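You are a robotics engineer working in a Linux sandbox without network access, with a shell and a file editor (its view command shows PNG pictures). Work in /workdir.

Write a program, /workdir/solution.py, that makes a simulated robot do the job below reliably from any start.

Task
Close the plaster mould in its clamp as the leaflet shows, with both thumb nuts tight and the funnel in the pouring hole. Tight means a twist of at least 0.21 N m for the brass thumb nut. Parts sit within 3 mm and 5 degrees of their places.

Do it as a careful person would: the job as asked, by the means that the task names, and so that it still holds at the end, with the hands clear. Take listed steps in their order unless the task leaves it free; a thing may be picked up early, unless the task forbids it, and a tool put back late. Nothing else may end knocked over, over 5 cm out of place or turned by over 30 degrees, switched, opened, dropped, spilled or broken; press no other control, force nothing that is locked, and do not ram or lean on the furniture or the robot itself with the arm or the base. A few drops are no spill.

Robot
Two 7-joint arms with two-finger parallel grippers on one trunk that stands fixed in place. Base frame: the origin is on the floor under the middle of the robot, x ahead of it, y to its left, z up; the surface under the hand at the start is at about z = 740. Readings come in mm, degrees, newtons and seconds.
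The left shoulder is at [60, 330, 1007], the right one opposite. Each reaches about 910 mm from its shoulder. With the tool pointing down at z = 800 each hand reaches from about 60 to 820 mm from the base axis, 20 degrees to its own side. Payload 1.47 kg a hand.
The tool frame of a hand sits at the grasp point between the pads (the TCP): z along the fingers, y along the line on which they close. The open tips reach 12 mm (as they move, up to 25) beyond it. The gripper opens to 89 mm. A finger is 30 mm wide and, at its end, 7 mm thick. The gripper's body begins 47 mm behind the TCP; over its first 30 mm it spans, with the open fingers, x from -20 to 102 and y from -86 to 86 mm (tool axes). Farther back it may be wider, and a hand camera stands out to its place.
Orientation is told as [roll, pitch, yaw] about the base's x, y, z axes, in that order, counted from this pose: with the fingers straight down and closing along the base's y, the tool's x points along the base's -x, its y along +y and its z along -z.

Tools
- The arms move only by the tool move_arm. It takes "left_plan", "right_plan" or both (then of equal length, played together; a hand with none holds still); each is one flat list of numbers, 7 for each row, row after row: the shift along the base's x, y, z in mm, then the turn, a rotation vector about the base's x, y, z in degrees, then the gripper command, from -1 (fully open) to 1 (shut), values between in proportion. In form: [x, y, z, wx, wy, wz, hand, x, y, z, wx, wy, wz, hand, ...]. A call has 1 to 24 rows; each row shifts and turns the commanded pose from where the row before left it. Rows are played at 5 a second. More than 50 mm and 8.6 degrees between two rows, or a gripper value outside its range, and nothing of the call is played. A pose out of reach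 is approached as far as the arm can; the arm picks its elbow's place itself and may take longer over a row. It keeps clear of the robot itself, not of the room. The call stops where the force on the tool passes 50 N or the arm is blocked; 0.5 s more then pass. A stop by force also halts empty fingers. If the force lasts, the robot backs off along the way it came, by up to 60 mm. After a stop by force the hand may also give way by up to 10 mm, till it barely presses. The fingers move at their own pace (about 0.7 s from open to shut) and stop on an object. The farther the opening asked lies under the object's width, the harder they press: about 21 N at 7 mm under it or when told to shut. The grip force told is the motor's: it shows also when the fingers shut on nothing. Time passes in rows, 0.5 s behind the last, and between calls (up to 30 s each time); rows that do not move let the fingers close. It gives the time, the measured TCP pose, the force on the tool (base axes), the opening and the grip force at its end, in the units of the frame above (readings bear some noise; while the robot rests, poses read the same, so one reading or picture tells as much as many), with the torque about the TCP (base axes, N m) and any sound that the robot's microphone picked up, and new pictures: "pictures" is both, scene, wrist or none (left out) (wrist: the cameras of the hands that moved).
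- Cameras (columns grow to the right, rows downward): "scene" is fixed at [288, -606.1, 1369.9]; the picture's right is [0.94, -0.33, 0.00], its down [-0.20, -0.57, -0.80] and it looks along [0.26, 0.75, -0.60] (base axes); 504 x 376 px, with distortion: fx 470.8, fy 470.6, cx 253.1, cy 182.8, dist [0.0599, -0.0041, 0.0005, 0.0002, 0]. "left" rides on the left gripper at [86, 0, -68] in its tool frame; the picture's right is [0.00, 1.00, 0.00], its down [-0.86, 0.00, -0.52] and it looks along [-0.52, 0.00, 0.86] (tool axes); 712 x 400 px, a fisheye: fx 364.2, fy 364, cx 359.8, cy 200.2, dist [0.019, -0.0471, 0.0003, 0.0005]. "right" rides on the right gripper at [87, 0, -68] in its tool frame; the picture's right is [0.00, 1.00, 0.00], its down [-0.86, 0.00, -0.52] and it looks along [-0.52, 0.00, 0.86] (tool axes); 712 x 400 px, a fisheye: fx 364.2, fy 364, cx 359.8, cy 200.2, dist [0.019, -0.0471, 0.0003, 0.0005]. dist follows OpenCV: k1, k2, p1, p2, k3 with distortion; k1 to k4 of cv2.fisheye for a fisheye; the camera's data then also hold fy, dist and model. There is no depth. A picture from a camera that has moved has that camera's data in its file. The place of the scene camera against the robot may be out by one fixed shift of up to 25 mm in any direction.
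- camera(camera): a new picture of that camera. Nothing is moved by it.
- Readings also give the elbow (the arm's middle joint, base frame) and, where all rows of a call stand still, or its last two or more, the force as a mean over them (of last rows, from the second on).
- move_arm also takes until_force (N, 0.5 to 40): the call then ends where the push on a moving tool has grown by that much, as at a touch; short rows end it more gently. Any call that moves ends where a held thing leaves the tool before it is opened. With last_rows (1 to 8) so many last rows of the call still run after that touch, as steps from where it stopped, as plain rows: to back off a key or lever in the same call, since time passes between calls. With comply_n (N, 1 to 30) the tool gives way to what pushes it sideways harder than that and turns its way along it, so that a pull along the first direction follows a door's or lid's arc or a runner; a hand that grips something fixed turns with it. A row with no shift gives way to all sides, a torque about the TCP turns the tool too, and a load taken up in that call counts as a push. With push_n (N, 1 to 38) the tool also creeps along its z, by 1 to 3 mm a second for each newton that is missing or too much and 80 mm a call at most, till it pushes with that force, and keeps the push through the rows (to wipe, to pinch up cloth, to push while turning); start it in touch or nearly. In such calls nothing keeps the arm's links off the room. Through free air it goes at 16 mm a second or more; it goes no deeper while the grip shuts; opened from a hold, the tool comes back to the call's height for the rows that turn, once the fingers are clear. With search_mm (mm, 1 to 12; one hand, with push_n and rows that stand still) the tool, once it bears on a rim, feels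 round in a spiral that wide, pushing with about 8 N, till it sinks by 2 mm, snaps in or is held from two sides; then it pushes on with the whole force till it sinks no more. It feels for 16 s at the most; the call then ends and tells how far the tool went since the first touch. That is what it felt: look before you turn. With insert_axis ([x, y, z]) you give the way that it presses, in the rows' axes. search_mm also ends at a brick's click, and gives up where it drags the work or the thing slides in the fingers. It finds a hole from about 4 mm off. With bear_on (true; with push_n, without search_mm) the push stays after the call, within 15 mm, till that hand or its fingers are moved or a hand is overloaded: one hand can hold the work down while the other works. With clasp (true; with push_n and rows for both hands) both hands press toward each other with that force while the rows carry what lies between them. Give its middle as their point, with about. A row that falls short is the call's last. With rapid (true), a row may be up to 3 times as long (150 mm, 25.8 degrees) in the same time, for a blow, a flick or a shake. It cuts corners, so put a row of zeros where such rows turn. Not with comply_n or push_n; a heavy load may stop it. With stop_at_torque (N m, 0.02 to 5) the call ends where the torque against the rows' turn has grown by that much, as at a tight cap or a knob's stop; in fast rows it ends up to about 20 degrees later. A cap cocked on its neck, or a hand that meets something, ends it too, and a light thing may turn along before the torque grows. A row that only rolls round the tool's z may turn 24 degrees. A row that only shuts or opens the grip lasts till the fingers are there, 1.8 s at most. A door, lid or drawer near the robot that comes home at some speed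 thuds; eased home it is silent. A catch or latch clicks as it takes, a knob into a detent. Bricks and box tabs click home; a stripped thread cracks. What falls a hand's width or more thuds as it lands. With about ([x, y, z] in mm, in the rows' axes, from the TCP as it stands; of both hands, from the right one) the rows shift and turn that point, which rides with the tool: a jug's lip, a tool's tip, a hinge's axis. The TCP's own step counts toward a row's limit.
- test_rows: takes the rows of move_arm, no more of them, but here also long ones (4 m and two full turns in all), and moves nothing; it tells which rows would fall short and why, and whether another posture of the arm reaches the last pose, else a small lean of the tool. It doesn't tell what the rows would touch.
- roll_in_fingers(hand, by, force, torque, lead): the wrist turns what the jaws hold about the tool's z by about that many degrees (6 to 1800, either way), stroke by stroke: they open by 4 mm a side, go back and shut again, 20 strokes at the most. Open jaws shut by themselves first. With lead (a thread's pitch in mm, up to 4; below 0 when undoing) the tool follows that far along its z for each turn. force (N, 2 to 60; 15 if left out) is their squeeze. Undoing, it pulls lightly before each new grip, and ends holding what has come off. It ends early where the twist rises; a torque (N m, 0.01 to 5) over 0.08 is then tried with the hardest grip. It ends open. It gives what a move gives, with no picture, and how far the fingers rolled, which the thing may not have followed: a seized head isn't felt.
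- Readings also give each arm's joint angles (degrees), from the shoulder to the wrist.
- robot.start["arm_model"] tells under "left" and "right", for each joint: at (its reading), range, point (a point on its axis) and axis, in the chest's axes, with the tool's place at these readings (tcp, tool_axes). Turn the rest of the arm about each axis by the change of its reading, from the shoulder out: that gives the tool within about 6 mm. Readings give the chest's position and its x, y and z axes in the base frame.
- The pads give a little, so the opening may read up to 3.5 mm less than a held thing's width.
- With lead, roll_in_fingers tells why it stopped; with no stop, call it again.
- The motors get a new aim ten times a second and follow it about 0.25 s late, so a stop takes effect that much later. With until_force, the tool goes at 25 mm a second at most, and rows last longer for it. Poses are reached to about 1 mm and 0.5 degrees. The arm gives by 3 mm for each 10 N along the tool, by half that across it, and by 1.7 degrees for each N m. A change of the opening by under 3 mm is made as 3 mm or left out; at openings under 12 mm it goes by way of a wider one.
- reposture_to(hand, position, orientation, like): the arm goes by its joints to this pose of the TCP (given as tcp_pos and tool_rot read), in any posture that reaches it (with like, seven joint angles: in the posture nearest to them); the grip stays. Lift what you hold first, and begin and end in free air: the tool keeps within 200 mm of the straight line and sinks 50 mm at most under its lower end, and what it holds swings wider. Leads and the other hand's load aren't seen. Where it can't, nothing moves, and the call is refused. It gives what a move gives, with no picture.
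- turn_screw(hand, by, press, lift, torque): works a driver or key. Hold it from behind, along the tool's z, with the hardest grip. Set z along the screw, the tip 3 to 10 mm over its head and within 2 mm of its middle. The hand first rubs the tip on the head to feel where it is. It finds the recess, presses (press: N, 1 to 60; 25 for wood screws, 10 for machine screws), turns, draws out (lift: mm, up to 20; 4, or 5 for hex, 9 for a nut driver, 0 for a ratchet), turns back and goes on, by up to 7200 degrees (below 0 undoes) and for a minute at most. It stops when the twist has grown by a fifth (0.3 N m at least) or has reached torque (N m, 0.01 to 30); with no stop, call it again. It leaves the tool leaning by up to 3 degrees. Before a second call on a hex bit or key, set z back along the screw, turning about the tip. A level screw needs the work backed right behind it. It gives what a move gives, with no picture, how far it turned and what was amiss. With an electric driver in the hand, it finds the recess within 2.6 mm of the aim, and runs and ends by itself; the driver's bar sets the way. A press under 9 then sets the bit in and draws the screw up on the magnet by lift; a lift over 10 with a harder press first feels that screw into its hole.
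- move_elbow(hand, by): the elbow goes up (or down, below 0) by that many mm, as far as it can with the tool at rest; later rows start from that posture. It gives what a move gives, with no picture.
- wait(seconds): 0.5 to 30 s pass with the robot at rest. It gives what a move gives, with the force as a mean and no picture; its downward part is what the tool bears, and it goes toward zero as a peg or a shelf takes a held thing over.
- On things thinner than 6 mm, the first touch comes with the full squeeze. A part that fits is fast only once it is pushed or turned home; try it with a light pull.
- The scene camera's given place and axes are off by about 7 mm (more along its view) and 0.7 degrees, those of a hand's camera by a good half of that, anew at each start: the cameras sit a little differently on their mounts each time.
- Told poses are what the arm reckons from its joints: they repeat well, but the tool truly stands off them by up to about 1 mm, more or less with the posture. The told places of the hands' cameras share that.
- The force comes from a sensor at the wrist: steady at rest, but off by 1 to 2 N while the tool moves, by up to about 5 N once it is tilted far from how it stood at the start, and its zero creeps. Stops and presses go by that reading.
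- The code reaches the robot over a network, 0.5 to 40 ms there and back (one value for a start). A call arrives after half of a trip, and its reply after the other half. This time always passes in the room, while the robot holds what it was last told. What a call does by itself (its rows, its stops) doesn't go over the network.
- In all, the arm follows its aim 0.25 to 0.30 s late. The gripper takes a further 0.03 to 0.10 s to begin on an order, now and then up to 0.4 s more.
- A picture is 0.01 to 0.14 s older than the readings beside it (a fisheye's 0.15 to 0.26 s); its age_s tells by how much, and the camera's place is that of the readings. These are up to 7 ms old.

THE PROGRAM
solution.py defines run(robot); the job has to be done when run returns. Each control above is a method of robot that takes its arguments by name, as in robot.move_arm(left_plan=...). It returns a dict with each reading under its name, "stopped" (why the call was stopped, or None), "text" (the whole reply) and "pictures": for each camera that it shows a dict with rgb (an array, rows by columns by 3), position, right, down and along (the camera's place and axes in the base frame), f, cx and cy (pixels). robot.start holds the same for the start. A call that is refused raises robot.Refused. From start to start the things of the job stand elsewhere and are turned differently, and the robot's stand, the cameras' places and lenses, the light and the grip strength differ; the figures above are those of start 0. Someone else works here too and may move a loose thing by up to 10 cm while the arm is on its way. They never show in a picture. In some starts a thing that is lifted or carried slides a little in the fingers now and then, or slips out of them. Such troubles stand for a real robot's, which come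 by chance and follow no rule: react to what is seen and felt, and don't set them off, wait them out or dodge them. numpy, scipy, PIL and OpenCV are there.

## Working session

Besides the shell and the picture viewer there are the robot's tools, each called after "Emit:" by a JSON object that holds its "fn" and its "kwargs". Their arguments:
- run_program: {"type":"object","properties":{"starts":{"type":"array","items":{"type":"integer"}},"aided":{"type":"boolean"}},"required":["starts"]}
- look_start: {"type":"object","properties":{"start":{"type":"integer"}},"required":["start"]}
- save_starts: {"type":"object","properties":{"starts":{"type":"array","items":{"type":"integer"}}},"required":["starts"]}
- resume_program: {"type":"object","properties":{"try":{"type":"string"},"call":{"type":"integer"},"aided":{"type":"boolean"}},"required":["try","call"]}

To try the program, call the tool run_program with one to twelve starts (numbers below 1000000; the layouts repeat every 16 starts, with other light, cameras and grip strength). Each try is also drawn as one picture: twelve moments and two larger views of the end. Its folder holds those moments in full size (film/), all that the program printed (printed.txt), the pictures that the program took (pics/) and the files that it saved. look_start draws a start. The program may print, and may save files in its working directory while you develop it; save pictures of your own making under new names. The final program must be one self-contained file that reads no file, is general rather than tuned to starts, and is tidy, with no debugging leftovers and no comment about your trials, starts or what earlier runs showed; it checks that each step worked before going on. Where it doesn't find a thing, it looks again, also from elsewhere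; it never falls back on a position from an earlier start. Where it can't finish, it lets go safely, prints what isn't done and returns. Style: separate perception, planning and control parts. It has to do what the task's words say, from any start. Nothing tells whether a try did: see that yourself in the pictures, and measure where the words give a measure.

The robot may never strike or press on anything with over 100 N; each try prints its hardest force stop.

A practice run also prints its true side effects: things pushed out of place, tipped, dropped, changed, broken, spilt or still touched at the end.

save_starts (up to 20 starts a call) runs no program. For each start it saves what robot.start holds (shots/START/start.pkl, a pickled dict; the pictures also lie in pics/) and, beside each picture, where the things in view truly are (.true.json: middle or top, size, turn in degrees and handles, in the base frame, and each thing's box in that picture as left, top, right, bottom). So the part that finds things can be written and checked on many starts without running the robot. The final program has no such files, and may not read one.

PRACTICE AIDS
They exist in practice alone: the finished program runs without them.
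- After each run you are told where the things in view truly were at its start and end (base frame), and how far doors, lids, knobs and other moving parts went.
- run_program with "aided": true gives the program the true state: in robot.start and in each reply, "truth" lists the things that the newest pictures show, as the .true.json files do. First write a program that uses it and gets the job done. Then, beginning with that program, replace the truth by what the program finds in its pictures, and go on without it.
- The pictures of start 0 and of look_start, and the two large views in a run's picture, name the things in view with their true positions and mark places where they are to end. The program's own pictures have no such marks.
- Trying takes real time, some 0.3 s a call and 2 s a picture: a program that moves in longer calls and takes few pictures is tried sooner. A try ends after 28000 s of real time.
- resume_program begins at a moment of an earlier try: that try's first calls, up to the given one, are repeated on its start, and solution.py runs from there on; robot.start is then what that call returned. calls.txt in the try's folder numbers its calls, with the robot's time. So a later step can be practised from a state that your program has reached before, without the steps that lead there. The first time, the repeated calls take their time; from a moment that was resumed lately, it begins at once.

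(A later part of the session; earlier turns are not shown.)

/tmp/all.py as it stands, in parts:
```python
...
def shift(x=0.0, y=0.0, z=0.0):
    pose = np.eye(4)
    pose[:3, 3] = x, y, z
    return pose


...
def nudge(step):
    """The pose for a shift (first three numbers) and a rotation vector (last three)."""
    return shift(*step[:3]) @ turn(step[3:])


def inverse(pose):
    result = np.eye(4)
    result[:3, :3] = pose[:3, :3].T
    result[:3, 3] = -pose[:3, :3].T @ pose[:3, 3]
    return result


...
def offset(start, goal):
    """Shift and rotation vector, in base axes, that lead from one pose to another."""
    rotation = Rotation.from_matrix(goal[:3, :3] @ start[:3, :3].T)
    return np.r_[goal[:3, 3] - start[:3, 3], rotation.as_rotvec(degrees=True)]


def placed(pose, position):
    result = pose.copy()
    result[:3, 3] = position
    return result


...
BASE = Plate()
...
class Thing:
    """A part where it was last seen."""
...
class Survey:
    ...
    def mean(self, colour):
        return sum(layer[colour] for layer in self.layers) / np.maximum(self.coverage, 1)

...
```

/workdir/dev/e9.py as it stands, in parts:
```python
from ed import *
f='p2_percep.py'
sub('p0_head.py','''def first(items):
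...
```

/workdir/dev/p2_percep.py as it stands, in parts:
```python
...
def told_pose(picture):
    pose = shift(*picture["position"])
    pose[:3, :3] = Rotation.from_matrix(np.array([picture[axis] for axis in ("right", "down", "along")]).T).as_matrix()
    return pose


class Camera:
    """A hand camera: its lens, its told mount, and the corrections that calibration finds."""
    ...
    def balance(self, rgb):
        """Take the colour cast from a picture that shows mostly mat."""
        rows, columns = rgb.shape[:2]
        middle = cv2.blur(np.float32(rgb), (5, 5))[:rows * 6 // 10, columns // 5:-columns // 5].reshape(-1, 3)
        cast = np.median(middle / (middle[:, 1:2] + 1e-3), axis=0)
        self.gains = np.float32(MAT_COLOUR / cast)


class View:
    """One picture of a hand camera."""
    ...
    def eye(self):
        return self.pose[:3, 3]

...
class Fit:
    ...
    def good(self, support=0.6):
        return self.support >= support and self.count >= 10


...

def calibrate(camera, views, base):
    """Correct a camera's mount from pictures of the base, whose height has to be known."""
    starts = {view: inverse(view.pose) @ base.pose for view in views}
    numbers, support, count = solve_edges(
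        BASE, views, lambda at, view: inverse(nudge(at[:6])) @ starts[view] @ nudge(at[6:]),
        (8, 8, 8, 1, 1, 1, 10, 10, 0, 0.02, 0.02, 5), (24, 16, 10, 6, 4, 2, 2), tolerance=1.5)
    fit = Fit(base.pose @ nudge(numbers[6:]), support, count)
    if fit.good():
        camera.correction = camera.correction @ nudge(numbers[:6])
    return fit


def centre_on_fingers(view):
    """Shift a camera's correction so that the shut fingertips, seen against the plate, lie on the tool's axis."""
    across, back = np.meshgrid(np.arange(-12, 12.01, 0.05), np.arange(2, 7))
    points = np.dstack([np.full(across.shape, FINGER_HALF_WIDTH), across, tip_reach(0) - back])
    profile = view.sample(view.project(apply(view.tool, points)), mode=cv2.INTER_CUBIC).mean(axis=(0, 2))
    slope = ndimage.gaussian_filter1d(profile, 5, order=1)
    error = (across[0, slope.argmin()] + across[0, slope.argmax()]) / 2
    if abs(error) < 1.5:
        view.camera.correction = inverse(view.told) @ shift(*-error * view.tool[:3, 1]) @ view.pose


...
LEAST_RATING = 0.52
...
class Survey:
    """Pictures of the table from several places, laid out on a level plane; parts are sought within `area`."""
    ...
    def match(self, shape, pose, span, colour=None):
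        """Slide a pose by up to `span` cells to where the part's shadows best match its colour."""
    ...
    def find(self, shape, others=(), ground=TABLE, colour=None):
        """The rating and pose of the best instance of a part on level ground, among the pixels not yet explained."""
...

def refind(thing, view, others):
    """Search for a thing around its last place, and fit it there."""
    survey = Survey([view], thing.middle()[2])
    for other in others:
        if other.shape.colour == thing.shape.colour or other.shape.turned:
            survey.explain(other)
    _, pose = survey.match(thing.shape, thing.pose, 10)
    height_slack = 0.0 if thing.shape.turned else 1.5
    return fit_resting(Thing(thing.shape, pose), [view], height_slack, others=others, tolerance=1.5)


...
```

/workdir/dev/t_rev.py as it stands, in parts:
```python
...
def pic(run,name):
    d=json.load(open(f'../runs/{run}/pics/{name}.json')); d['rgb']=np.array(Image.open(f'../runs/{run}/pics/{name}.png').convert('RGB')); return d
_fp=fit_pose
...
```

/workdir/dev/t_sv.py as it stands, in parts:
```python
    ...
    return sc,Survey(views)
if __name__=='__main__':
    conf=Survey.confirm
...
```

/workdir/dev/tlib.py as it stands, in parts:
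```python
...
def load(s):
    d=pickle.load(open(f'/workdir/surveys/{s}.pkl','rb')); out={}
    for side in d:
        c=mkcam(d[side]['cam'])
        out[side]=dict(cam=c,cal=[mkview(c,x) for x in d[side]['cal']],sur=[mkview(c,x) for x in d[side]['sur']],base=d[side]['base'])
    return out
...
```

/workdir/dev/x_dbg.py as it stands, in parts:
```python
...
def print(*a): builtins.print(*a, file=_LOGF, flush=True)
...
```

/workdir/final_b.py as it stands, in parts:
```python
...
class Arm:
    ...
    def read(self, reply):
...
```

View /tmp/m.png

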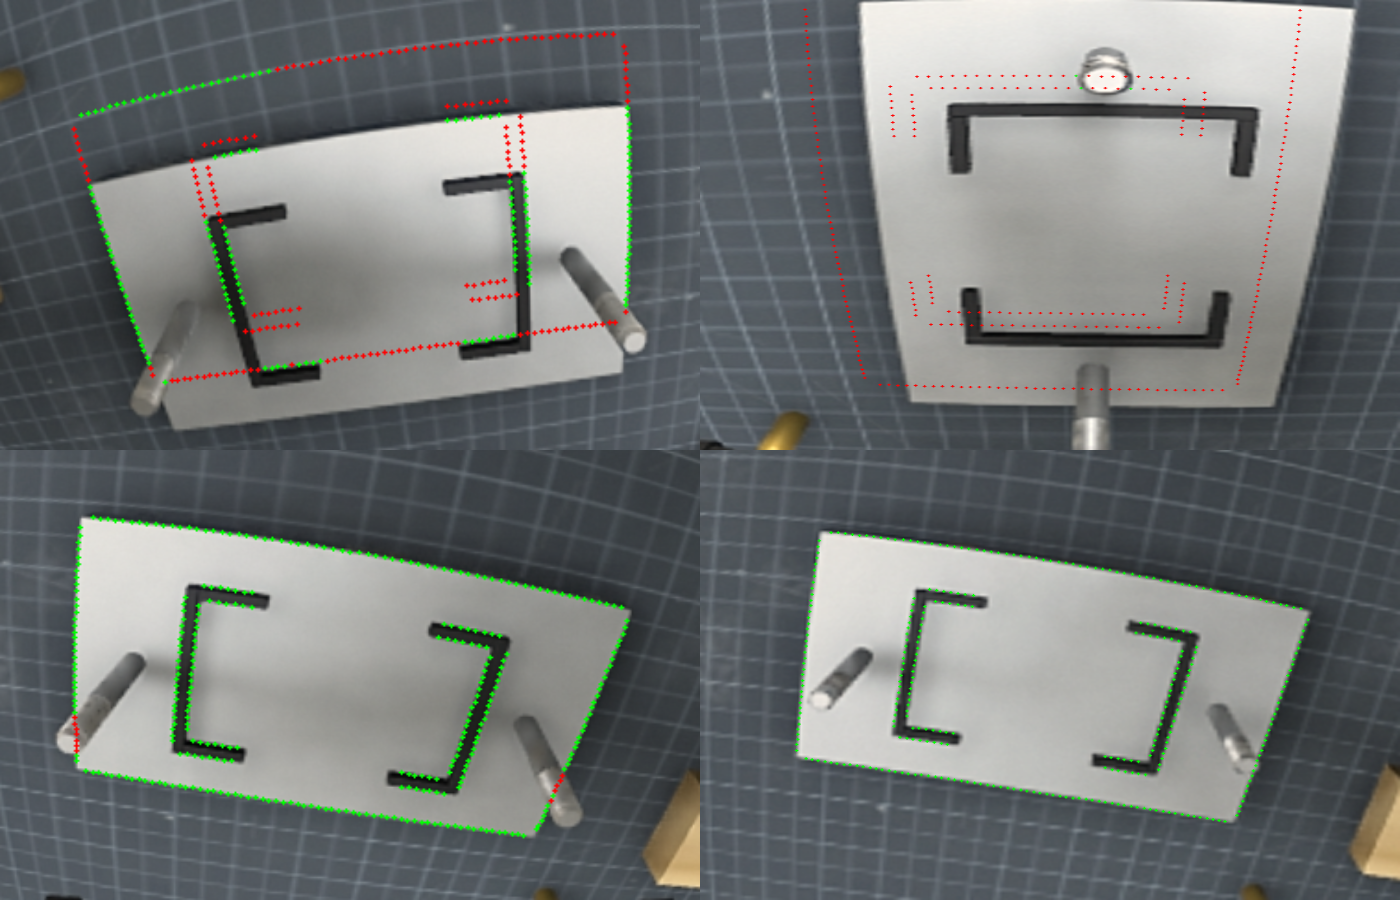

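```bash
cd /workdir/dev; cat > t_exp.py <<'E'
import glob,pickle,numpy as np,cv2,os
from PIL import Image
rows=[]
seen=set()
for d in sorted(glob.glob('../shots/*/pics'))+sorted(glob.glob('../runs/*/pics')):
    s=d.split('/')[2].split('start')[-1]
    if s in seen: continue
    try:
        for side in ('left','right'):
            im=np.array(Image.open(f'{d}/000_{side}.png').convert('RGB')).astype(float)
            m=im[:240,142:-142].reshape(-1,3); med=np.median(m,0)
            rows.append((med[1],s,side,med,(im.max(2)>=253).mean(),np.percentile(im.max(2),99.9)))
        seen.add(s)
    except Exception as e: pass
rows.sort(key=lambda r:r[0])
print(len(rows))
for r in rows[:10]+rows[len(rows)//2-1:len(rows)//2+1]+rows[-16:]: print(r[1:4],'%.3f %.0f'%r[4:])
print(np.percentile([r[0] for r in rows],[5,25,50,75,90,95]))
E
python3 t_exp.py; ls ../runs/035_start207/pics/*.png | sed 's/.*\///' | head -32 | tr '\n' ' '
```

```text
190
('128', 'left', array([52., 56., 64.])) 0.000 212
('170', 'right', array([57., 60., 62.])) 0.000 182
('160', 'left', array([57., 61., 64.])) 0.000 208
('202', 'left', array([55., 62., 69.])) 0.000 226
('5', 'left', array([52., 63., 74.])) 0.000 214
('135', 'left', array([62., 63., 64.])) 0.000 229
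('113', 'left', array([56., 64., 74.])) 0.000 233
('104', 'left', array([62., 65., 71.])) 0.000 227
('107', 'left', array([62., 65., 68.])) 0.000 223
('1', 'left', array([62., 66., 70.])) 0.000 209
('109', 'left', array([76., 82., 90.])) 0.002 253
('111', 'left', array([75., 82., 89.])) 0.008 255
('124', 'right', array([ 93., 102., 119.])) 0.050 255
('135', 'right', array([104., 102., 103.])) 0.068 255
('200', 'right', array([ 89., 102., 115.])) 0.002 253
('4', 'right', array([ 97., 103., 110.])) 0.074 255
('122', 'right', array([ 96., 103., 108.])) 0.068 255
('1011', 'right', array([ 96., 104., 111.])) 0.016 255
('164', 'right', array([103., 105., 108.])) 0.081 255
('1003', 'left', array([100., 106., 125.])) 0.111 255
('1012', 'right', array([ 95., 106., 117.])) 0.038 255
('8', 'right', array([ 93., 106., 119.])) 0.038 255
('1016', 'right', array([102., 107., 116.])) 0.038 255
('13', 'left', array([106., 107., 108.])) 0.178 255
('204', 'right', array([ 97., 108., 116.])) 0.046 255
('118', 'right', array([103., 111., 126.])) 0.075 255
('1005', 'right', array([105., 116., 130.])) 0.097 255
('207', 'right', array([169., 179., 190.])) 0.177 255
[ 66.    74.    82.    91.   100.1  104.55]
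000_left.png 000_right.png 000_scene.png 006_left.png 017_left.png 024_left.png 030_left.png 036_left.png 040_left.png 044_left.png 047_left.png 051_left.png 054_left.png 058_left.png 061_left.png 065_left.png 070_right.png 081_right.png 088_right.png 094_right.png 100_right.png 104_right.png 108_right.png 111_right.png 114_right.png 118_right.png 121_right.png 125_right.png 128_right.png 136_left.png 140_left.png 146_left.png 
```

```bash
cd /workdir/dev; python3 - <<'E'
import cv2,numpy as np
d='../runs/035_start207/pics/'
names=['000_right','000_left','108_right','111_right','114_right','118_right','121_right','125_right','128_right','094_right']
ims=[cv2.imread(d+n+'.png') for n in names]
for n,i in zip(names,ims): print(n,np.median(i[:240,142:-142].reshape(-1,3),0),(i.max(2)>=253).mean())
cv2.imwrite('/tmp/m.png',np.vstack([np.hstack(ims[k:k+2]) for k in (0,2,4,6)]))
E
```

```text
000_right [190. 179. 169.] 0.17661516853932585
000_left [87. 84. 81.] 0.0
108_right [168. 159. 150.] 0.19080407303370786
111_right [148. 142. 134.] 0.1855196629213483
114_right [170. 161. 153.] 0.1851439606741573
118_right [154. 145. 137.] 0.08940308988764045
121_right [172. 162. 153.] 0.0818504213483146
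125_right [174. 163. 155.] 0.12484901685393258
128_right [162. 155. 149.] 0.23600070224719102
094_right [165. 155. 147.] 0.16697331460674159
```

View /tmp/m.png

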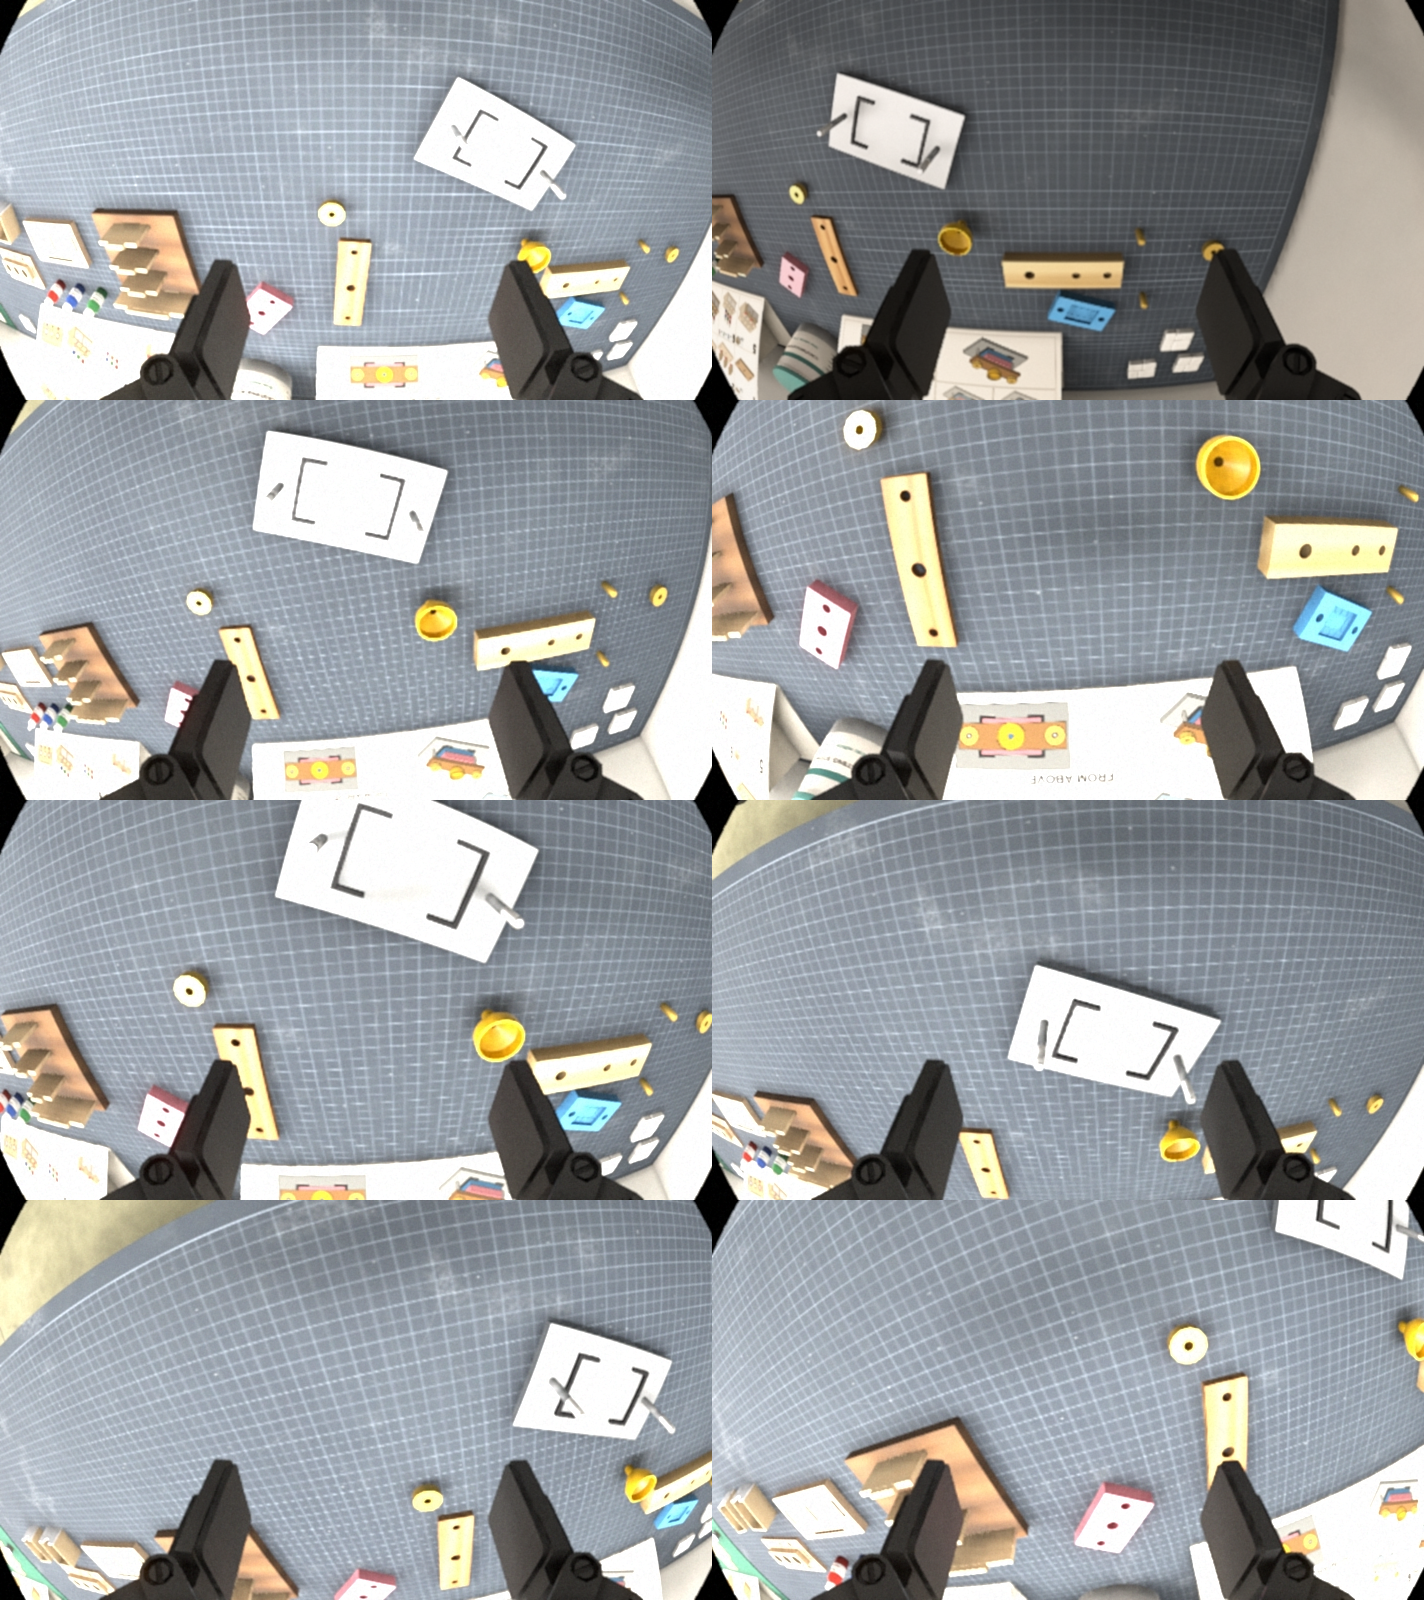

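Emit:
{"fn": "save_starts", "kwargs": {"starts": [2000,2001,2002,2003,2004,2005,2006,2007,2008,2009,2010,2011,2012,2013,2014,2015,2016,2017,2018,2019]}}

```text
shots/2000: start.pkl, pics/000_scene.true.json, pics/000_right.true.json, pics/000_left.true.json
shots/2001: start.pkl, pics/000_scene.true.json, pics/000_right.true.json, pics/000_left.true.json
shots/2002: start.pkl, pics/000_scene.true.json, pics/000_right.true.json, pics/000_left.true.json
shots/2003: start.pkl, pics/000_scene.true.json, pics/000_right.true.json, pics/000_left.true.json
shots/2004: start.pkl, pics/000_scene.true.json, pics/000_right.true.json, pics/000_left.true.json
shots/2005: start.pkl, pics/000_scene.true.json, pics/000_right.true.json, pics/000_left.true.json
shots/2006: start.pkl, pics/000_scene.true.json, pics/000_right.true.json, pics/000_left.true.json
shots/2007: start.pkl, pics/000_scene.true.json, pics/000_right.true.json, pics/000_left.true.json
shots/2008: start.pkl, pics/000_scene.true.json, pics/000_right.true.json, pics/000_left.true.json
shots/2009: start.pkl, pics/000_scene.true.json, pics/000_right.true.json, pics/000_left.true.json
shots/2010: start.pkl, pics/000_scene.true.json, pics/000_right.true.json, pics/000_left.true.json
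shots/2011: start.pkl, pics/000_scene.true.json, pics/000_right.true.json, pics/000_left.true.json
shots/2012: start.pkl, pics/000_scene.true.json, pics/000_right.true.json, pics/000_left.true.json
shots/2013: start.pkl, pics/000_scene.true.json, pics/000_right.true.json, pics/000_left.true.json
shots/2014: start.pkl, pics/000_scene.true.json, pics/000_right.true.json, pics/000_left.true.json
shots/2015: start.pkl, pics/000_scene.true.json, pics/000_right.true.json, pics/000_left.true.json
shots/2016: start.pkl, pics/000_scene.true.json, pics/000_right.true.json, pics/000_left.true.json
shots/2017: start.pkl, pics/000_scene.true.json, pics/000_right.true.json, pics/000_left.true.json
shots/2018: start.pkl, pics/000_scene.true.json, pics/000_right.true.json, pics/000_left.true.json
shots/2019: start.pkl, pics/000_scene.true.json, pics/000_right.true.json, pics/000_left.true.json
```

Emit:
{"fn": "save_starts", "kwargs": {"starts": [2020,2021,2022,2023,2024,2025,2026,2027,2028,2029,2030,2031,2032,2033,2034,2035,2036,2037,2038,2039]}}

```text
shots/2020: start.pkl, pics/000_scene.true.json, pics/000_right.true.json, pics/000_left.true.json
shots/2021: start.pkl, pics/000_scene.true.json, pics/000_right.true.json, pics/000_left.true.json
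shots/2022: start.pkl, pics/000_scene.true.json, pics/000_right.true.json, pics/000_left.true.json
shots/2023: start.pkl, pics/000_scene.true.json, pics/000_right.true.json, pics/000_left.true.json
shots/2024: start.pkl, pics/000_scene.true.json, pics/000_right.true.json, pics/000_left.true.json
shots/2025: start.pkl, pics/000_scene.true.json, pics/000_right.true.json, pics/000_left.true.json
shots/2026: start.pkl, pics/000_scene.true.json, pics/000_right.true.json, pics/000_left.true.json
shots/2027: start.pkl, pics/000_scene.true.json, pics/000_right.true.json, pics/000_left.true.json
shots/2028: start.pkl, pics/000_scene.true.json, pics/000_right.true.json, pics/000_left.true.json
shots/2029: start.pkl, pics/000_scene.true.json, pics/000_right.true.json, pics/000_left.true.json
shots/2030: start.pkl, pics/000_scene.true.json, pics/000_right.true.json, pics/000_left.true.json
shots/2031: start.pkl, pics/000_scene.true.json, pics/000_right.true.json, pics/000_left.true.json
shots/2032: start.pkl, pics/000_scene.true.json, pics/000_right.true.json, pics/000_left.true.json
shots/2033: start.pkl, pics/000_scene.true.json, pics/000_right.true.json, pics/000_left.true.json
shots/2034: start.pkl, pics/000_scene.true.json, pics/000_right.true.json, pics/000_left.true.json
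shots/2035: start.pkl, pics/000_scene.true.json, pics/000_right.true.json, pics/000_left.true.json
shots/2036: start.pkl, pics/000_scene.true.json, pics/000_right.true.json, pics/000_left.true.json
shots/2037: start.pkl, pics/000_scene.true.json, pics/000_right.true.json, pics/000_left.true.json
shots/2038: start.pkl, pics/000_scene.true.json, pics/000_right.true.json, pics/000_left.true.json
shots/2039: start.pkl, pics/000_scene.true.json, pics/000_right.true.json, pics/000_left.true.json
```

Emit:
{"fn": "save_starts", "kwargs": {"starts": [2040,2041,2042,2043,2044,2045,2046,2047,2048,2049,2050,2051,2052,2053,2054,2055,2056,2057,2058,2059]}}

```text
shots/2040: start.pkl, pics/000_scene.true.json, pics/000_right.true.json, pics/000_left.true.json
shots/2041: start.pkl, pics/000_scene.true.json, pics/000_right.true.json, pics/000_left.true.json
shots/2042: start.pkl, pics/000_scene.true.json, pics/000_right.true.json, pics/000_left.true.json
shots/2043: start.pkl, pics/000_scene.true.json, pics/000_right.true.json, pics/000_left.true.json
shots/2044: start.pkl, pics/000_scene.true.json, pics/000_right.true.json, pics/000_left.true.json
shots/2045: start.pkl, pics/000_scene.true.json, pics/000_right.true.json, pics/000_left.true.json
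shots/2046: start.pkl, pics/000_scene.true.json, pics/000_right.true.json, pics/000_left.true.json
shots/2047: start.pkl, pics/000_scene.true.json, pics/000_right.true.json, pics/000_left.true.json
shots/2048: start.pkl, pics/000_scene.true.json, pics/000_right.true.json, pics/000_left.true.json
shots/2049: start.pkl, pics/000_scene.true.json, pics/000_right.true.json, pics/000_left.true.json
shots/2050: start.pkl, pics/000_scene.true.json, pics/000_right.true.json, pics/000_left.true.json
shots/2051: start.pkl, pics/000_scene.true.json, pics/000_right.true.json, pics/000_left.true.json
shots/2052: start.pkl, pics/000_scene.true.json, pics/000_right.true.json, pics/000_left.true.json
shots/2053: start.pkl, pics/000_scene.true.json, pics/000_right.true.json, pics/000_left.true.json
shots/2054: start.pkl, pics/000_scene.true.json, pics/000_right.true.json, pics/000_left.true.json
shots/2055: start.pkl, pics/000_scene.true.json, pics/000_right.true.json, pics/000_left.true.json
shots/2056: start.pkl, pics/000_scene.true.json, pics/000_right.true.json, pics/000_left.true.json
shots/2057: start.pkl, pics/000_scene.true.json, pics/000_right.true.json, pics/000_left.true.json
shots/2058: start.pkl, pics/000_scene.true.json, pics/000_right.true.json, pics/000_left.true.json
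shots/2059: start.pkl, pics/000_scene.true.json, pics/000_right.true.json, pics/000_left.true.json
```

Emit:
{"fn": "save_starts", "kwargs": {"starts": [2060,2061,2062,2063,2064,2065,2066,2067,2068,2069,2070,2071,2072,2073,2074,2075,2076,2077,2078,2079]}}

```text
shots/2060: start.pkl, pics/000_scene.true.json, pics/000_right.true.json, pics/000_left.true.json
shots/2061: start.pkl, pics/000_scene.true.json, pics/000_right.true.json, pics/000_left.true.json
shots/2062: start.pkl, pics/000_scene.true.json, pics/000_right.true.json, pics/000_left.true.json
shots/2063: start.pkl, pics/000_scene.true.json, pics/000_right.true.json, pics/000_left.true.json
shots/2064: start.pkl, pics/000_scene.true.json, pics/000_right.true.json, pics/000_left.true.json
shots/2065: start.pkl, pics/000_scene.true.json, pics/000_right.true.json, pics/000_left.true.json
shots/2066: start.pkl, pics/000_scene.true.json, pics/000_right.true.json, pics/000_left.true.json
shots/2067: start.pkl, pics/000_scene.true.json, pics/000_right.true.json, pics/000_left.true.json
shots/2068: start.pkl, pics/000_scene.true.json, pics/000_right.true.json, pics/000_left.true.json
shots/2069: start.pkl, pics/000_scene.true.json, pics/000_right.true.json, pics/000_left.true.json
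shots/2070: start.pkl, pics/000_scene.true.json, pics/000_right.true.json, pics/000_left.true.json
shots/2071: start.pkl, pics/000_scene.true.json, pics/000_right.true.json, pics/000_left.true.json
shots/2072: start.pkl, pics/000_scene.true.json, pics/000_right.true.json, pics/000_left.true.json
shots/2073: start.pkl, pics/000_scene.true.json, pics/000_right.true.json, pics/000_left.true.json
shots/2074: start.pkl, pics/000_scene.true.json, pics/000_right.true.json, pics/000_left.true.json
shots/2075: start.pkl, pics/000_scene.true.json, pics/000_right.true.json, pics/000_left.true.json
shots/2076: start.pkl, pics/000_scene.true.json, pics/000_right.true.json, pics/000_left.true.json
shots/2077: start.pkl, pics/000_scene.true.json, pics/000_right.true.json, pics/000_left.true.json
shots/2078: start.pkl, pics/000_scene.true.json, pics/000_right.true.json, pics/000_left.true.json
shots/2079: start.pkl, pics/000_scene.true.json, pics/000_right.true.json, pics/000_left.true.json
```

Emit:
{"fn": "save_starts", "kwargs": {"starts": [2080,2081,2082,2083,2084,2085,2086,2087,2088,2089,2090,2091,2092,2093,2094,2095,2096,2097,2098,2099]}}

```text
shots/2080: start.pkl, pics/000_scene.true.json, pics/000_right.true.json, pics/000_left.true.json
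shots/2081: start.pkl, pics/000_scene.true.json, pics/000_right.true.json, pics/000_left.true.json
shots/2082: start.pkl, pics/000_scene.true.json, pics/000_right.true.json, pics/000_left.true.json
shots/2083: start.pkl, pics/000_scene.true.json, pics/000_right.true.json, pics/000_left.true.json
shots/2084: start.pkl, pics/000_scene.true.json, pics/000_right.true.json, pics/000_left.true.json
shots/2085: start.pkl, pics/000_scene.true.json, pics/000_right.true.json, pics/000_left.true.json
shots/2086: start.pkl, pics/000_scene.true.json, pics/000_right.true.json, pics/000_left.true.json
shots/2087: start.pkl, pics/000_scene.true.json, pics/000_right.true.json, pics/000_left.true.json
shots/2088: start.pkl, pics/000_scene.true.json, pics/000_right.true.json, pics/000_left.true.json
shots/2089: start.pkl, pics/000_scene.true.json, pics/000_right.true.json, pics/000_left.true.json
shots/2090: start.pkl, pics/000_scene.true.json, pics/000_right.true.json, pics/000_left.true.json
shots/2091: start.pkl, pics/000_scene.true.json, pics/000_right.true.json, pics/000_left.true.json
shots/2092: start.pkl, pics/000_scene.true.json, pics/000_right.true.json, pics/000_left.true.json
shots/2093: start.pkl, pics/000_scene.true.json, pics/000_right.true.json, pics/000_left.true.json
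shots/2094: start.pkl, pics/000_scene.true.json, pics/000_right.true.json, pics/000_left.true.json
shots/2095: start.pkl, pics/000_scene.true.json, pics/000_right.true.json, pics/000_left.true.json
shots/2096: start.pkl, pics/000_scene.true.json, pics/000_right.true.json, pics/000_left.true.json
shots/2097: start.pkl, pics/000_scene.true.json, pics/000_right.true.json, pics/000_left.true.json
shots/2098: start.pkl, pics/000_scene.true.json, pics/000_right.true.json, pics/000_left.true.json
shots/2099: start.pkl, pics/000_scene.true.json, pics/000_right.true.json, pics/000_left.true.json
```

```bash
cd /workdir/dev; md5sum ../solution.py ../final_b.py; cat > t_exp.py <<'E'
import glob,pickle,numpy as np,cv2,os
from PIL import Image
rows=[]
seen=set()
for d in sorted(glob.glob('../shots/*/pics'))+sorted(glob.glob('../runs/*/pics')):
    s=d.split('/')[2].split('start')[-1]
    if s in seen: continue
    try:
        for side in ('left','right'):
            im=np.array(Image.open(f'{d}/000_{side}.png').convert('RGB')).astype(np.float32)
            c=im[:240,142:-142]; med=np.median(c.reshape(-1,3),0)
            g=c[...,1]; hp=g-cv2.GaussianBlur(g,(0,0),1.0)
            chroma=(c[...,0]-c[...,2]); chroma=chroma-cv2.GaussianBlur(chroma,(0,0),2)
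            G=im[...,1]; s1=np.hypot(*np.gradient(G)); s2=np.hypot(*np.gradient(cv2.GaussianBlur(G,(0,0),2)))
            rows.append(dict(s=s,side=side,g=med[1],rg=med[0]/med[1],bg=med[2]/med[1],clip=(im.max(2)>=253).mean(),noise=np.median(np.abs(hp))/med[1]*100,cn=np.median(np.abs(chroma))/med[1]*100,sharp=np.percentile(s1,99.5)/np.percentile(s2,99.5)))
        seen.add(s)
    except Exception as e: pass
print(len(rows))
for k in ('g','rg','bg','clip','noise','cn','sharp'):
    rows.sort(key=lambda r:r[k]); f=lambda r:f"{r['s']}{r['side'][0]}:{r[k]:.3g}"
    print(k,' '.join(map(f,rows[:5])),'| med',f(rows[len(rows)//2]),'|',' '.join(map(f,rows[-8:])))
E
python3 t_exp.py
```

```text
afba423ee59ab3b3ec78288f63bd6809  ../solution.py
afba423ee59ab3b3ec78288f63bd6809  ../final_b.py
390
g 128l:56 2009l:57 2076l:57 2005r:60 2033l:60 | med 101r:83 | 2016r:108 2057r:108 204r:108 2081r:109 118r:111 2068r:113 1005r:116 207r:179
rg 2050l:0.8 5l:0.825 14r:0.833 2090l:0.843 2018l:0.854 | med 2015r:0.926 | 135r:1.02 167l:1.03 1004l:1.03 168l:1.03 111r:1.04 2072l:1.04 2085l:1.05 1004r:1.06
bg 215l:0.97 13r:0.976 1004l:0.985 2033r:0.988 1004r:0.988 | med 2092r:1.08 | 1009l:1.16 2069r:1.17 124r:1.17 2066l:1.17 5l:1.17 2009r:1.17 1009r:1.18 1003l:1.18
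clip 1004l:0 2033r:0 215r:0 135l:0 203r:0 | med 2084l:0.00377 | 1003r:0.0912 2040l:0.0958 1005r:0.0967 2088l:0.101 1003l:0.111 1013r:0.12 207r:0.177 13l:0.178
noise 2007r:1.08 2040l:1.1 2087l:1.1 2068r:1.1 2021r:1.15 | med 106r:1.8 | 2000l:2.48 2043r:2.5 10l:2.52 128l:2.6 2069l:2.61 2049l:2.63 164l:2.65 14l:2.69
cn 2068r:0.462 2040l:0.462 2081r:0.466 2088l:0.493 4l:0.51 | med 163r:0.844 | 134l:1.47 11l:1.5 2006l:1.56 14l:1.56 1010l:1.62 1009l:1.62 2069l:1.68 128l:1.73
sharp 1002l:1.76 2087l:1.77 2039l:1.78 118l:1.79 2098r:1.81 | med 2020r:2.28 | 160r:2.87 215r:2.89 2099r:2.94 2002r:2.94 2038r:2.94 211r:2.95 2070r:3.01 115r:3.02
```

```bash
cd /workdir/dev; cat ed.py; cp -r /workdir/dev /workdir/dev_bak5 2>/dev/null; python3 - <<'E'
exec(open('ed.py').read())
s=open('p2_percep.py').read()
a=s.index('def calibrate(camera, views, base):'); b=s.index('def centre_on_fingers')
new='''def calibrate(camera, views, base):
    """Correct a camera's mount from pictures of the base at several yaws; returns the base's pose or None.

    The base's height has to be known. Where it appears in each picture gives a first guess of the mount's shift.
    """
    camera.correction = np.eye(4)
    places = np.concatenate([refind(base, view, span=20).pose[:2, 3] for view in views])
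    design = np.vstack([np.c_[np.eye(2), -view.pose[:2, :3]] for view in views])
    x, y, *error = np.linalg.lstsq(design, places, rcond=0.05)[0]
    rough, pose = shift(*error), placed(base.pose, (x, y, base.pose[2, 3]))
    starts = {view: inverse(view.pose @ rough) @ pose for view in views}
    numbers, support, count = solve_edges(
        BASE, views, lambda at, view: inverse(nudge(at[:6])) @ starts[view] @ nudge(at[6:]),
        (8, 8, 8, 1, 1, 1, 10, 10, 0, 0.02, 0.02, 5), (24, 16, 10, 6, 4, 2, 2), tolerance=1.5)
    if not Fit(pose, support, count).good(0.8):
        return None
    camera.correction = rough @ nudge(numbers[:6])
    return pose @ nudge(numbers[6:])


'''
s=s[:a]+new+s[b:]
s=s.replace('''def refind(thing, view, others):
    """Search for a thing around its last place, and fit it there."""''','''def refind(thing, view, others=(), span=10):
    """Search for a thing within `span` cells of its last place, and fit it there."""''').replace("survey.match(thing.shape, thing.pose, 10)\n    height","survey.match(thing.shape, thing.pose, span)\n    height")
open('p2_percep.py','w').write(s)
E
cat > t_cal.py <<'E'
exec(open('tlib.py').read())
from PIL import Image
import glob,os
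def pic(run,name):
    d=json.load(open(f'../runs/{run}/pics/{name}.json')); d['rgb']=np.array(Image.open(f'../runs/{run}/pics/{name}.png').convert('RGB')); return d
def names(run,side): return sorted(os.path.basename(p)[:-4] for p in glob.glob(f'../runs/{run}/pics/*_{side}.png'))
def camera(run,side):
    p=pic(run,f'000_{side}'); mount=np.eye(4); mount[:3,:3]=Rotation.from_matrix(np.array([[0,1,0],[-.857,0,-.515],[-.515,0,.857]]).T).as_matrix(); mount[:3,3]=86.5,0,-68
    cam=Camera(p,told_pose(p)@inverse(mount)); cam.balance(p['rgb']); return cam
_se=solve_edges
def solve_edges(*a,**k):
    global LAST
    LAST=_se(*a,**k); return LAST
def cal(run,side,datum=0,err=None):
    cam=camera(run,side); n=names(run,side); mk=lambda x: View(cam,pic(run,x),88.8,datum)
    def view(x):
        v=mk(x)
        if err is not None: v.told=v.told@err
        return v
    r,p=Survey([view(n[1])]).find(BASE)
    if r<=LEAST_RATING: return cam,None,r
    k=3 if pic(run,n[2])['position'][2]<880 else 2
    return cam,calibrate(cam,[view(x) for x in n[k:k+4]],Thing(BASE,p)),r
if __name__=='__main__':
    for run in sys.argv[1:]:
        for side in ('left','right'):
            if len(names(run,side))<7: continue
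            cam,p,r=cal(run,side); print(run,side,'%.2f'%r,None if p is None else p[:2,3],'%.2f'%LAST[1],LAST[0][:3],offset(np.eye(4),cam.correction))
E
python3 t_cal.py $(cd ../runs; ls -d 035_*)
```

```text
def sub(f,a,b):
    p=open(f).read(); assert p.count(a)==1,(f,p.count(a),a[:60]); open(f,'w').write(p.replace(a,b))
def between(f,a,z,b):
    p=open(f).read(); i=p.index(a); j=p.index(z,i) if z else len(p); open(f,'w').write(p[:i]+b+p[j:])
035_start200 left 0.65 [503.6   -5.33] 0.99 [-2.1  -7.    8.88] [ 0.39 -4.83 10.73 -0.47  0.49  0.18]
035_start200 right 0.66 [504.45  -4.64] 0.99 [  0.09   5.51 -10.39] [ -2.37   1.81 -13.37  -0.15   0.04  -0.01]
035_start201 left 0.81 [595.58 -65.89] 0.98 [ 0.6  -2.64  6.84] [-0.3  -6.69  2.46  0.34 -0.1  -0.15]
035_start202 left 0.90 [578.74   6.26] 0.98 [-1.26 -0.38 -1.62] [ 2.   -3.1  -3.21 -0.33  0.22  0.34]
035_start202 right 0.75 [579.23   8.34] 0.99 [-1.08  5.03 -8.01] [-0.8   4.12 -8.53  0.08  0.23  0.13]
035_start203 left 0.87 [565.15 -83.35] 0.99 [-0.79  0.91 -1.77] [ 1.77  1.54  1.05 -0.05  0.16  0.2 ]
035_start203 right 0.63 [566.81 -84.05] 0.99 [-0.44  2.92 -8.68] [-5.9  -0.45 -9.95 -0.49  0.11  0.05]
035_start204 left 0.95 [501.57  16.78] 0.99 [ 1.23 -1.29  2.58] [ 1.45 -1.2   3.39  0.06 -0.26 -0.13]
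035_start204 right 0.93 [501.59  15.36] 0.99 [-1.82 -2.34  3.8 ] [3.23 0.88 5.71 0.   0.39 0.26]
035_start205 left 0.85 [628.07 -90.12] 0.98 [ 1.32 -2.19  3.83] [-4.34 -0.78  3.78  0.01 -0.3  -0.19]
035_start205 right 0.87 [629.05 -90.36] 0.98 [-1.29 -0.96 -0.61] [ 0.02  2.1   0.09 -0.3   0.29  0.13]
035_start206 left 0.89 [613.86 -25.39] 0.98 [-0.87  0.36 -2.1 ] [-0.57 -0.49 -1.8  -0.21  0.17  0.16]
035_start206 right 0.90 [613.32 -25.82] 0.98 [-1.92  1.89 -3.52] [ 4.07 -4.5  -7.16 -0.01  0.41  0.17]
035_start207 left 0.70 [477.1  -43.52] 0.99 [-0.41  1.99 -7.27] [-0.45  3.91 -5.49 -0.53  0.03  0.16]
035_start207 right 0.69 [477.62 -46.22] 0.94 [ 0.55  3.91 -6.65] [-3.77  0.73 -7.91 -0.01 -0.09 -0.11]
035_start208 left 0.78 [612.23  57.66] 0.99 [-1.08  0.88 -5.59] [ 1.3   3.58 -3.78 -0.57  0.21  0.1 ]
035_start208 right 0.89 [613.1   57.23] 0.98 [-0.49 -0.25  0.27] [ 1.52  1.33  1.61 -0.03  0.12  0.04]
035_start211 left 0.89 [575.65 -60.22] 0.98 [-0.22 -0.12  0.97] [-1.45 -0.99  2.37  0.1   0.08 -0.09]
035_start211 right 0.89 [574.47 -59.56] 0.98 [-0.35 -2.03  0.75] [-2.24 -0.55  2.94 -0.38  0.07  0.09]
035_start213 left 0.83 [619.86 -11.67] 0.99 [ 0.47 -4.18  6.27] [ 0.08  2.15  9.97 -0.12 -0.16  0.12]
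035_start213 right 0.61 [619.02 -11.22] 0.99 [ -1.59   4.79 -12.16] [ -0.14   0.57 -13.98  -0.6    0.04   0.26]
035_start215 left 0.80 [575.5   39.69] 0.98 [-2.03  1.93 -4.8 ] [ 1.36 -3.44 -8.   -0.24  0.39  0.33]
035_start215 right 0.91 [574.88  39.73] 0.98 [-0.97 -0.52  1.34] [1.72 1.79 2.67 0.06 0.21 0.14]
```

```bash
cd /workdir/dev; cat > t_dat.py <<'E'
import pickle,glob,numpy as np
np.set_printoptions(precision=1,suppress=True,linewidth=170)
D=[];C=[]
for f in sorted(glob.glob('../runs/0[23]*/state1[01]?.pkl')):
    st=pickle.load(open(f,'rb'))
    for s,a in st['arms'].items(): D.append(a['datum']); C.append(a['cam']['correction'][:3,3])
D=np.array(D);C=np.array(C);print(len(D),D.min(0),D.max(0),D.std(0));print(C.min(0),C.max(0),C.std(0))
E
python3 t_dat.py
cat > t_cal2.py <<'E'
__name__='x'
exec(open('t_cal.py').read())
rng=np.random.default_rng(1); bad=0;n=0;rs=[]
for run in sorted(os.path.basename(p) for p in glob.glob('../runs/035_*')):
    for side in ('left','right'):
        if len(names(run,side))<7: continue
        cam,p0,r=cal(run,side); true=cam.correction
        for k in range(3):
            e=np.r_[rng.uniform(-10,10,2),rng.choice([-1,1])*rng.uniform(14,24),rng.normal(0,.5,3)]
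            cam,p,r=cal(run,side,err=true@inverse(nudge(e))); n+=1; rs.append(r)
            if p is None or np.linalg.norm((p-p0)[:3,3])>0.5: bad+=1; print(run,side,e[:3],'%.2f %.2f'%(r,LAST[1]),None if p is None else (p-p0)[:3,3])
print(bad,n,np.percentile(rs,[0,10,50]))
E
time python3 t_cal2.py
```

```text
82 [-1.2 -1.2 -1.7] [1.4 1.3 2. ] [0.5 0.5 0.5]
[-5.9 -7.  -9. ] [ 7.3  5.1 13.4] [2.9 2.4 4.3]
035_start200 right [ 0.82 -4.46 23.7 ] 0.43 0.27 None
035_start201 left [-8.75  2.83 19.93] 0.47 0.47 None
035_start201 left [ 0.22  5.06 15.48] 0.51 0.30 None
035_start202 left [-4.36 -5.7  22.05] 0.42 0.42 None
035_start202 left [ 7.89 -1.55 19.9 ] 0.40 0.39 None
035_start202 right [-6.43 -2.07 16.62] 0.44 0.33 None
035_start203 left [ 6.21 -3.16 15.96] 0.49 0.23 None
035_start203 left [-8.54 -4.84 21.63] 0.44 0.37 None
035_start203 right [-1.58  3.3  19.87] 0.42 0.29 None
035_start204 right [-5.36  6.82 23.75] 0.49 0.40 None
035_start205 left [ 2.61 -2.75 21.61] 0.42 0.24 None
035_start206 left [ 0.21 -7.12 16.76] 0.42 0.23 None
035_start206 right [ 1.99 -4.79 16.64] 0.45 0.29 None
035_start207 left [-3.24 -7.36 17.87] 0.49 0.25 None
035_start207 right [ 8.54  2.45 15.13] 0.52 0.29 None
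035_start207 right [ 3.86 -6.73 14.66] 0.42 0.30 None
035_start208 right [-8.4  -4.56 22.05] 0.40 0.37 None
035_start211 left [ 4.92 -7.46 22.06] 0.45 0.51 None
035_start211 right [-1.21  2.65 20.76] 0.44 0.47 None
035_start213 left [-5.   -7.99 18.77] 0.41 0.30 None
035_start215 right [-7.26  1.12 19.74] 0.44 0.22 None
21 69 [0.4  0.42 0.57]
real	1m31.366s
user	1m31.203s
sys	0m2.796s
```

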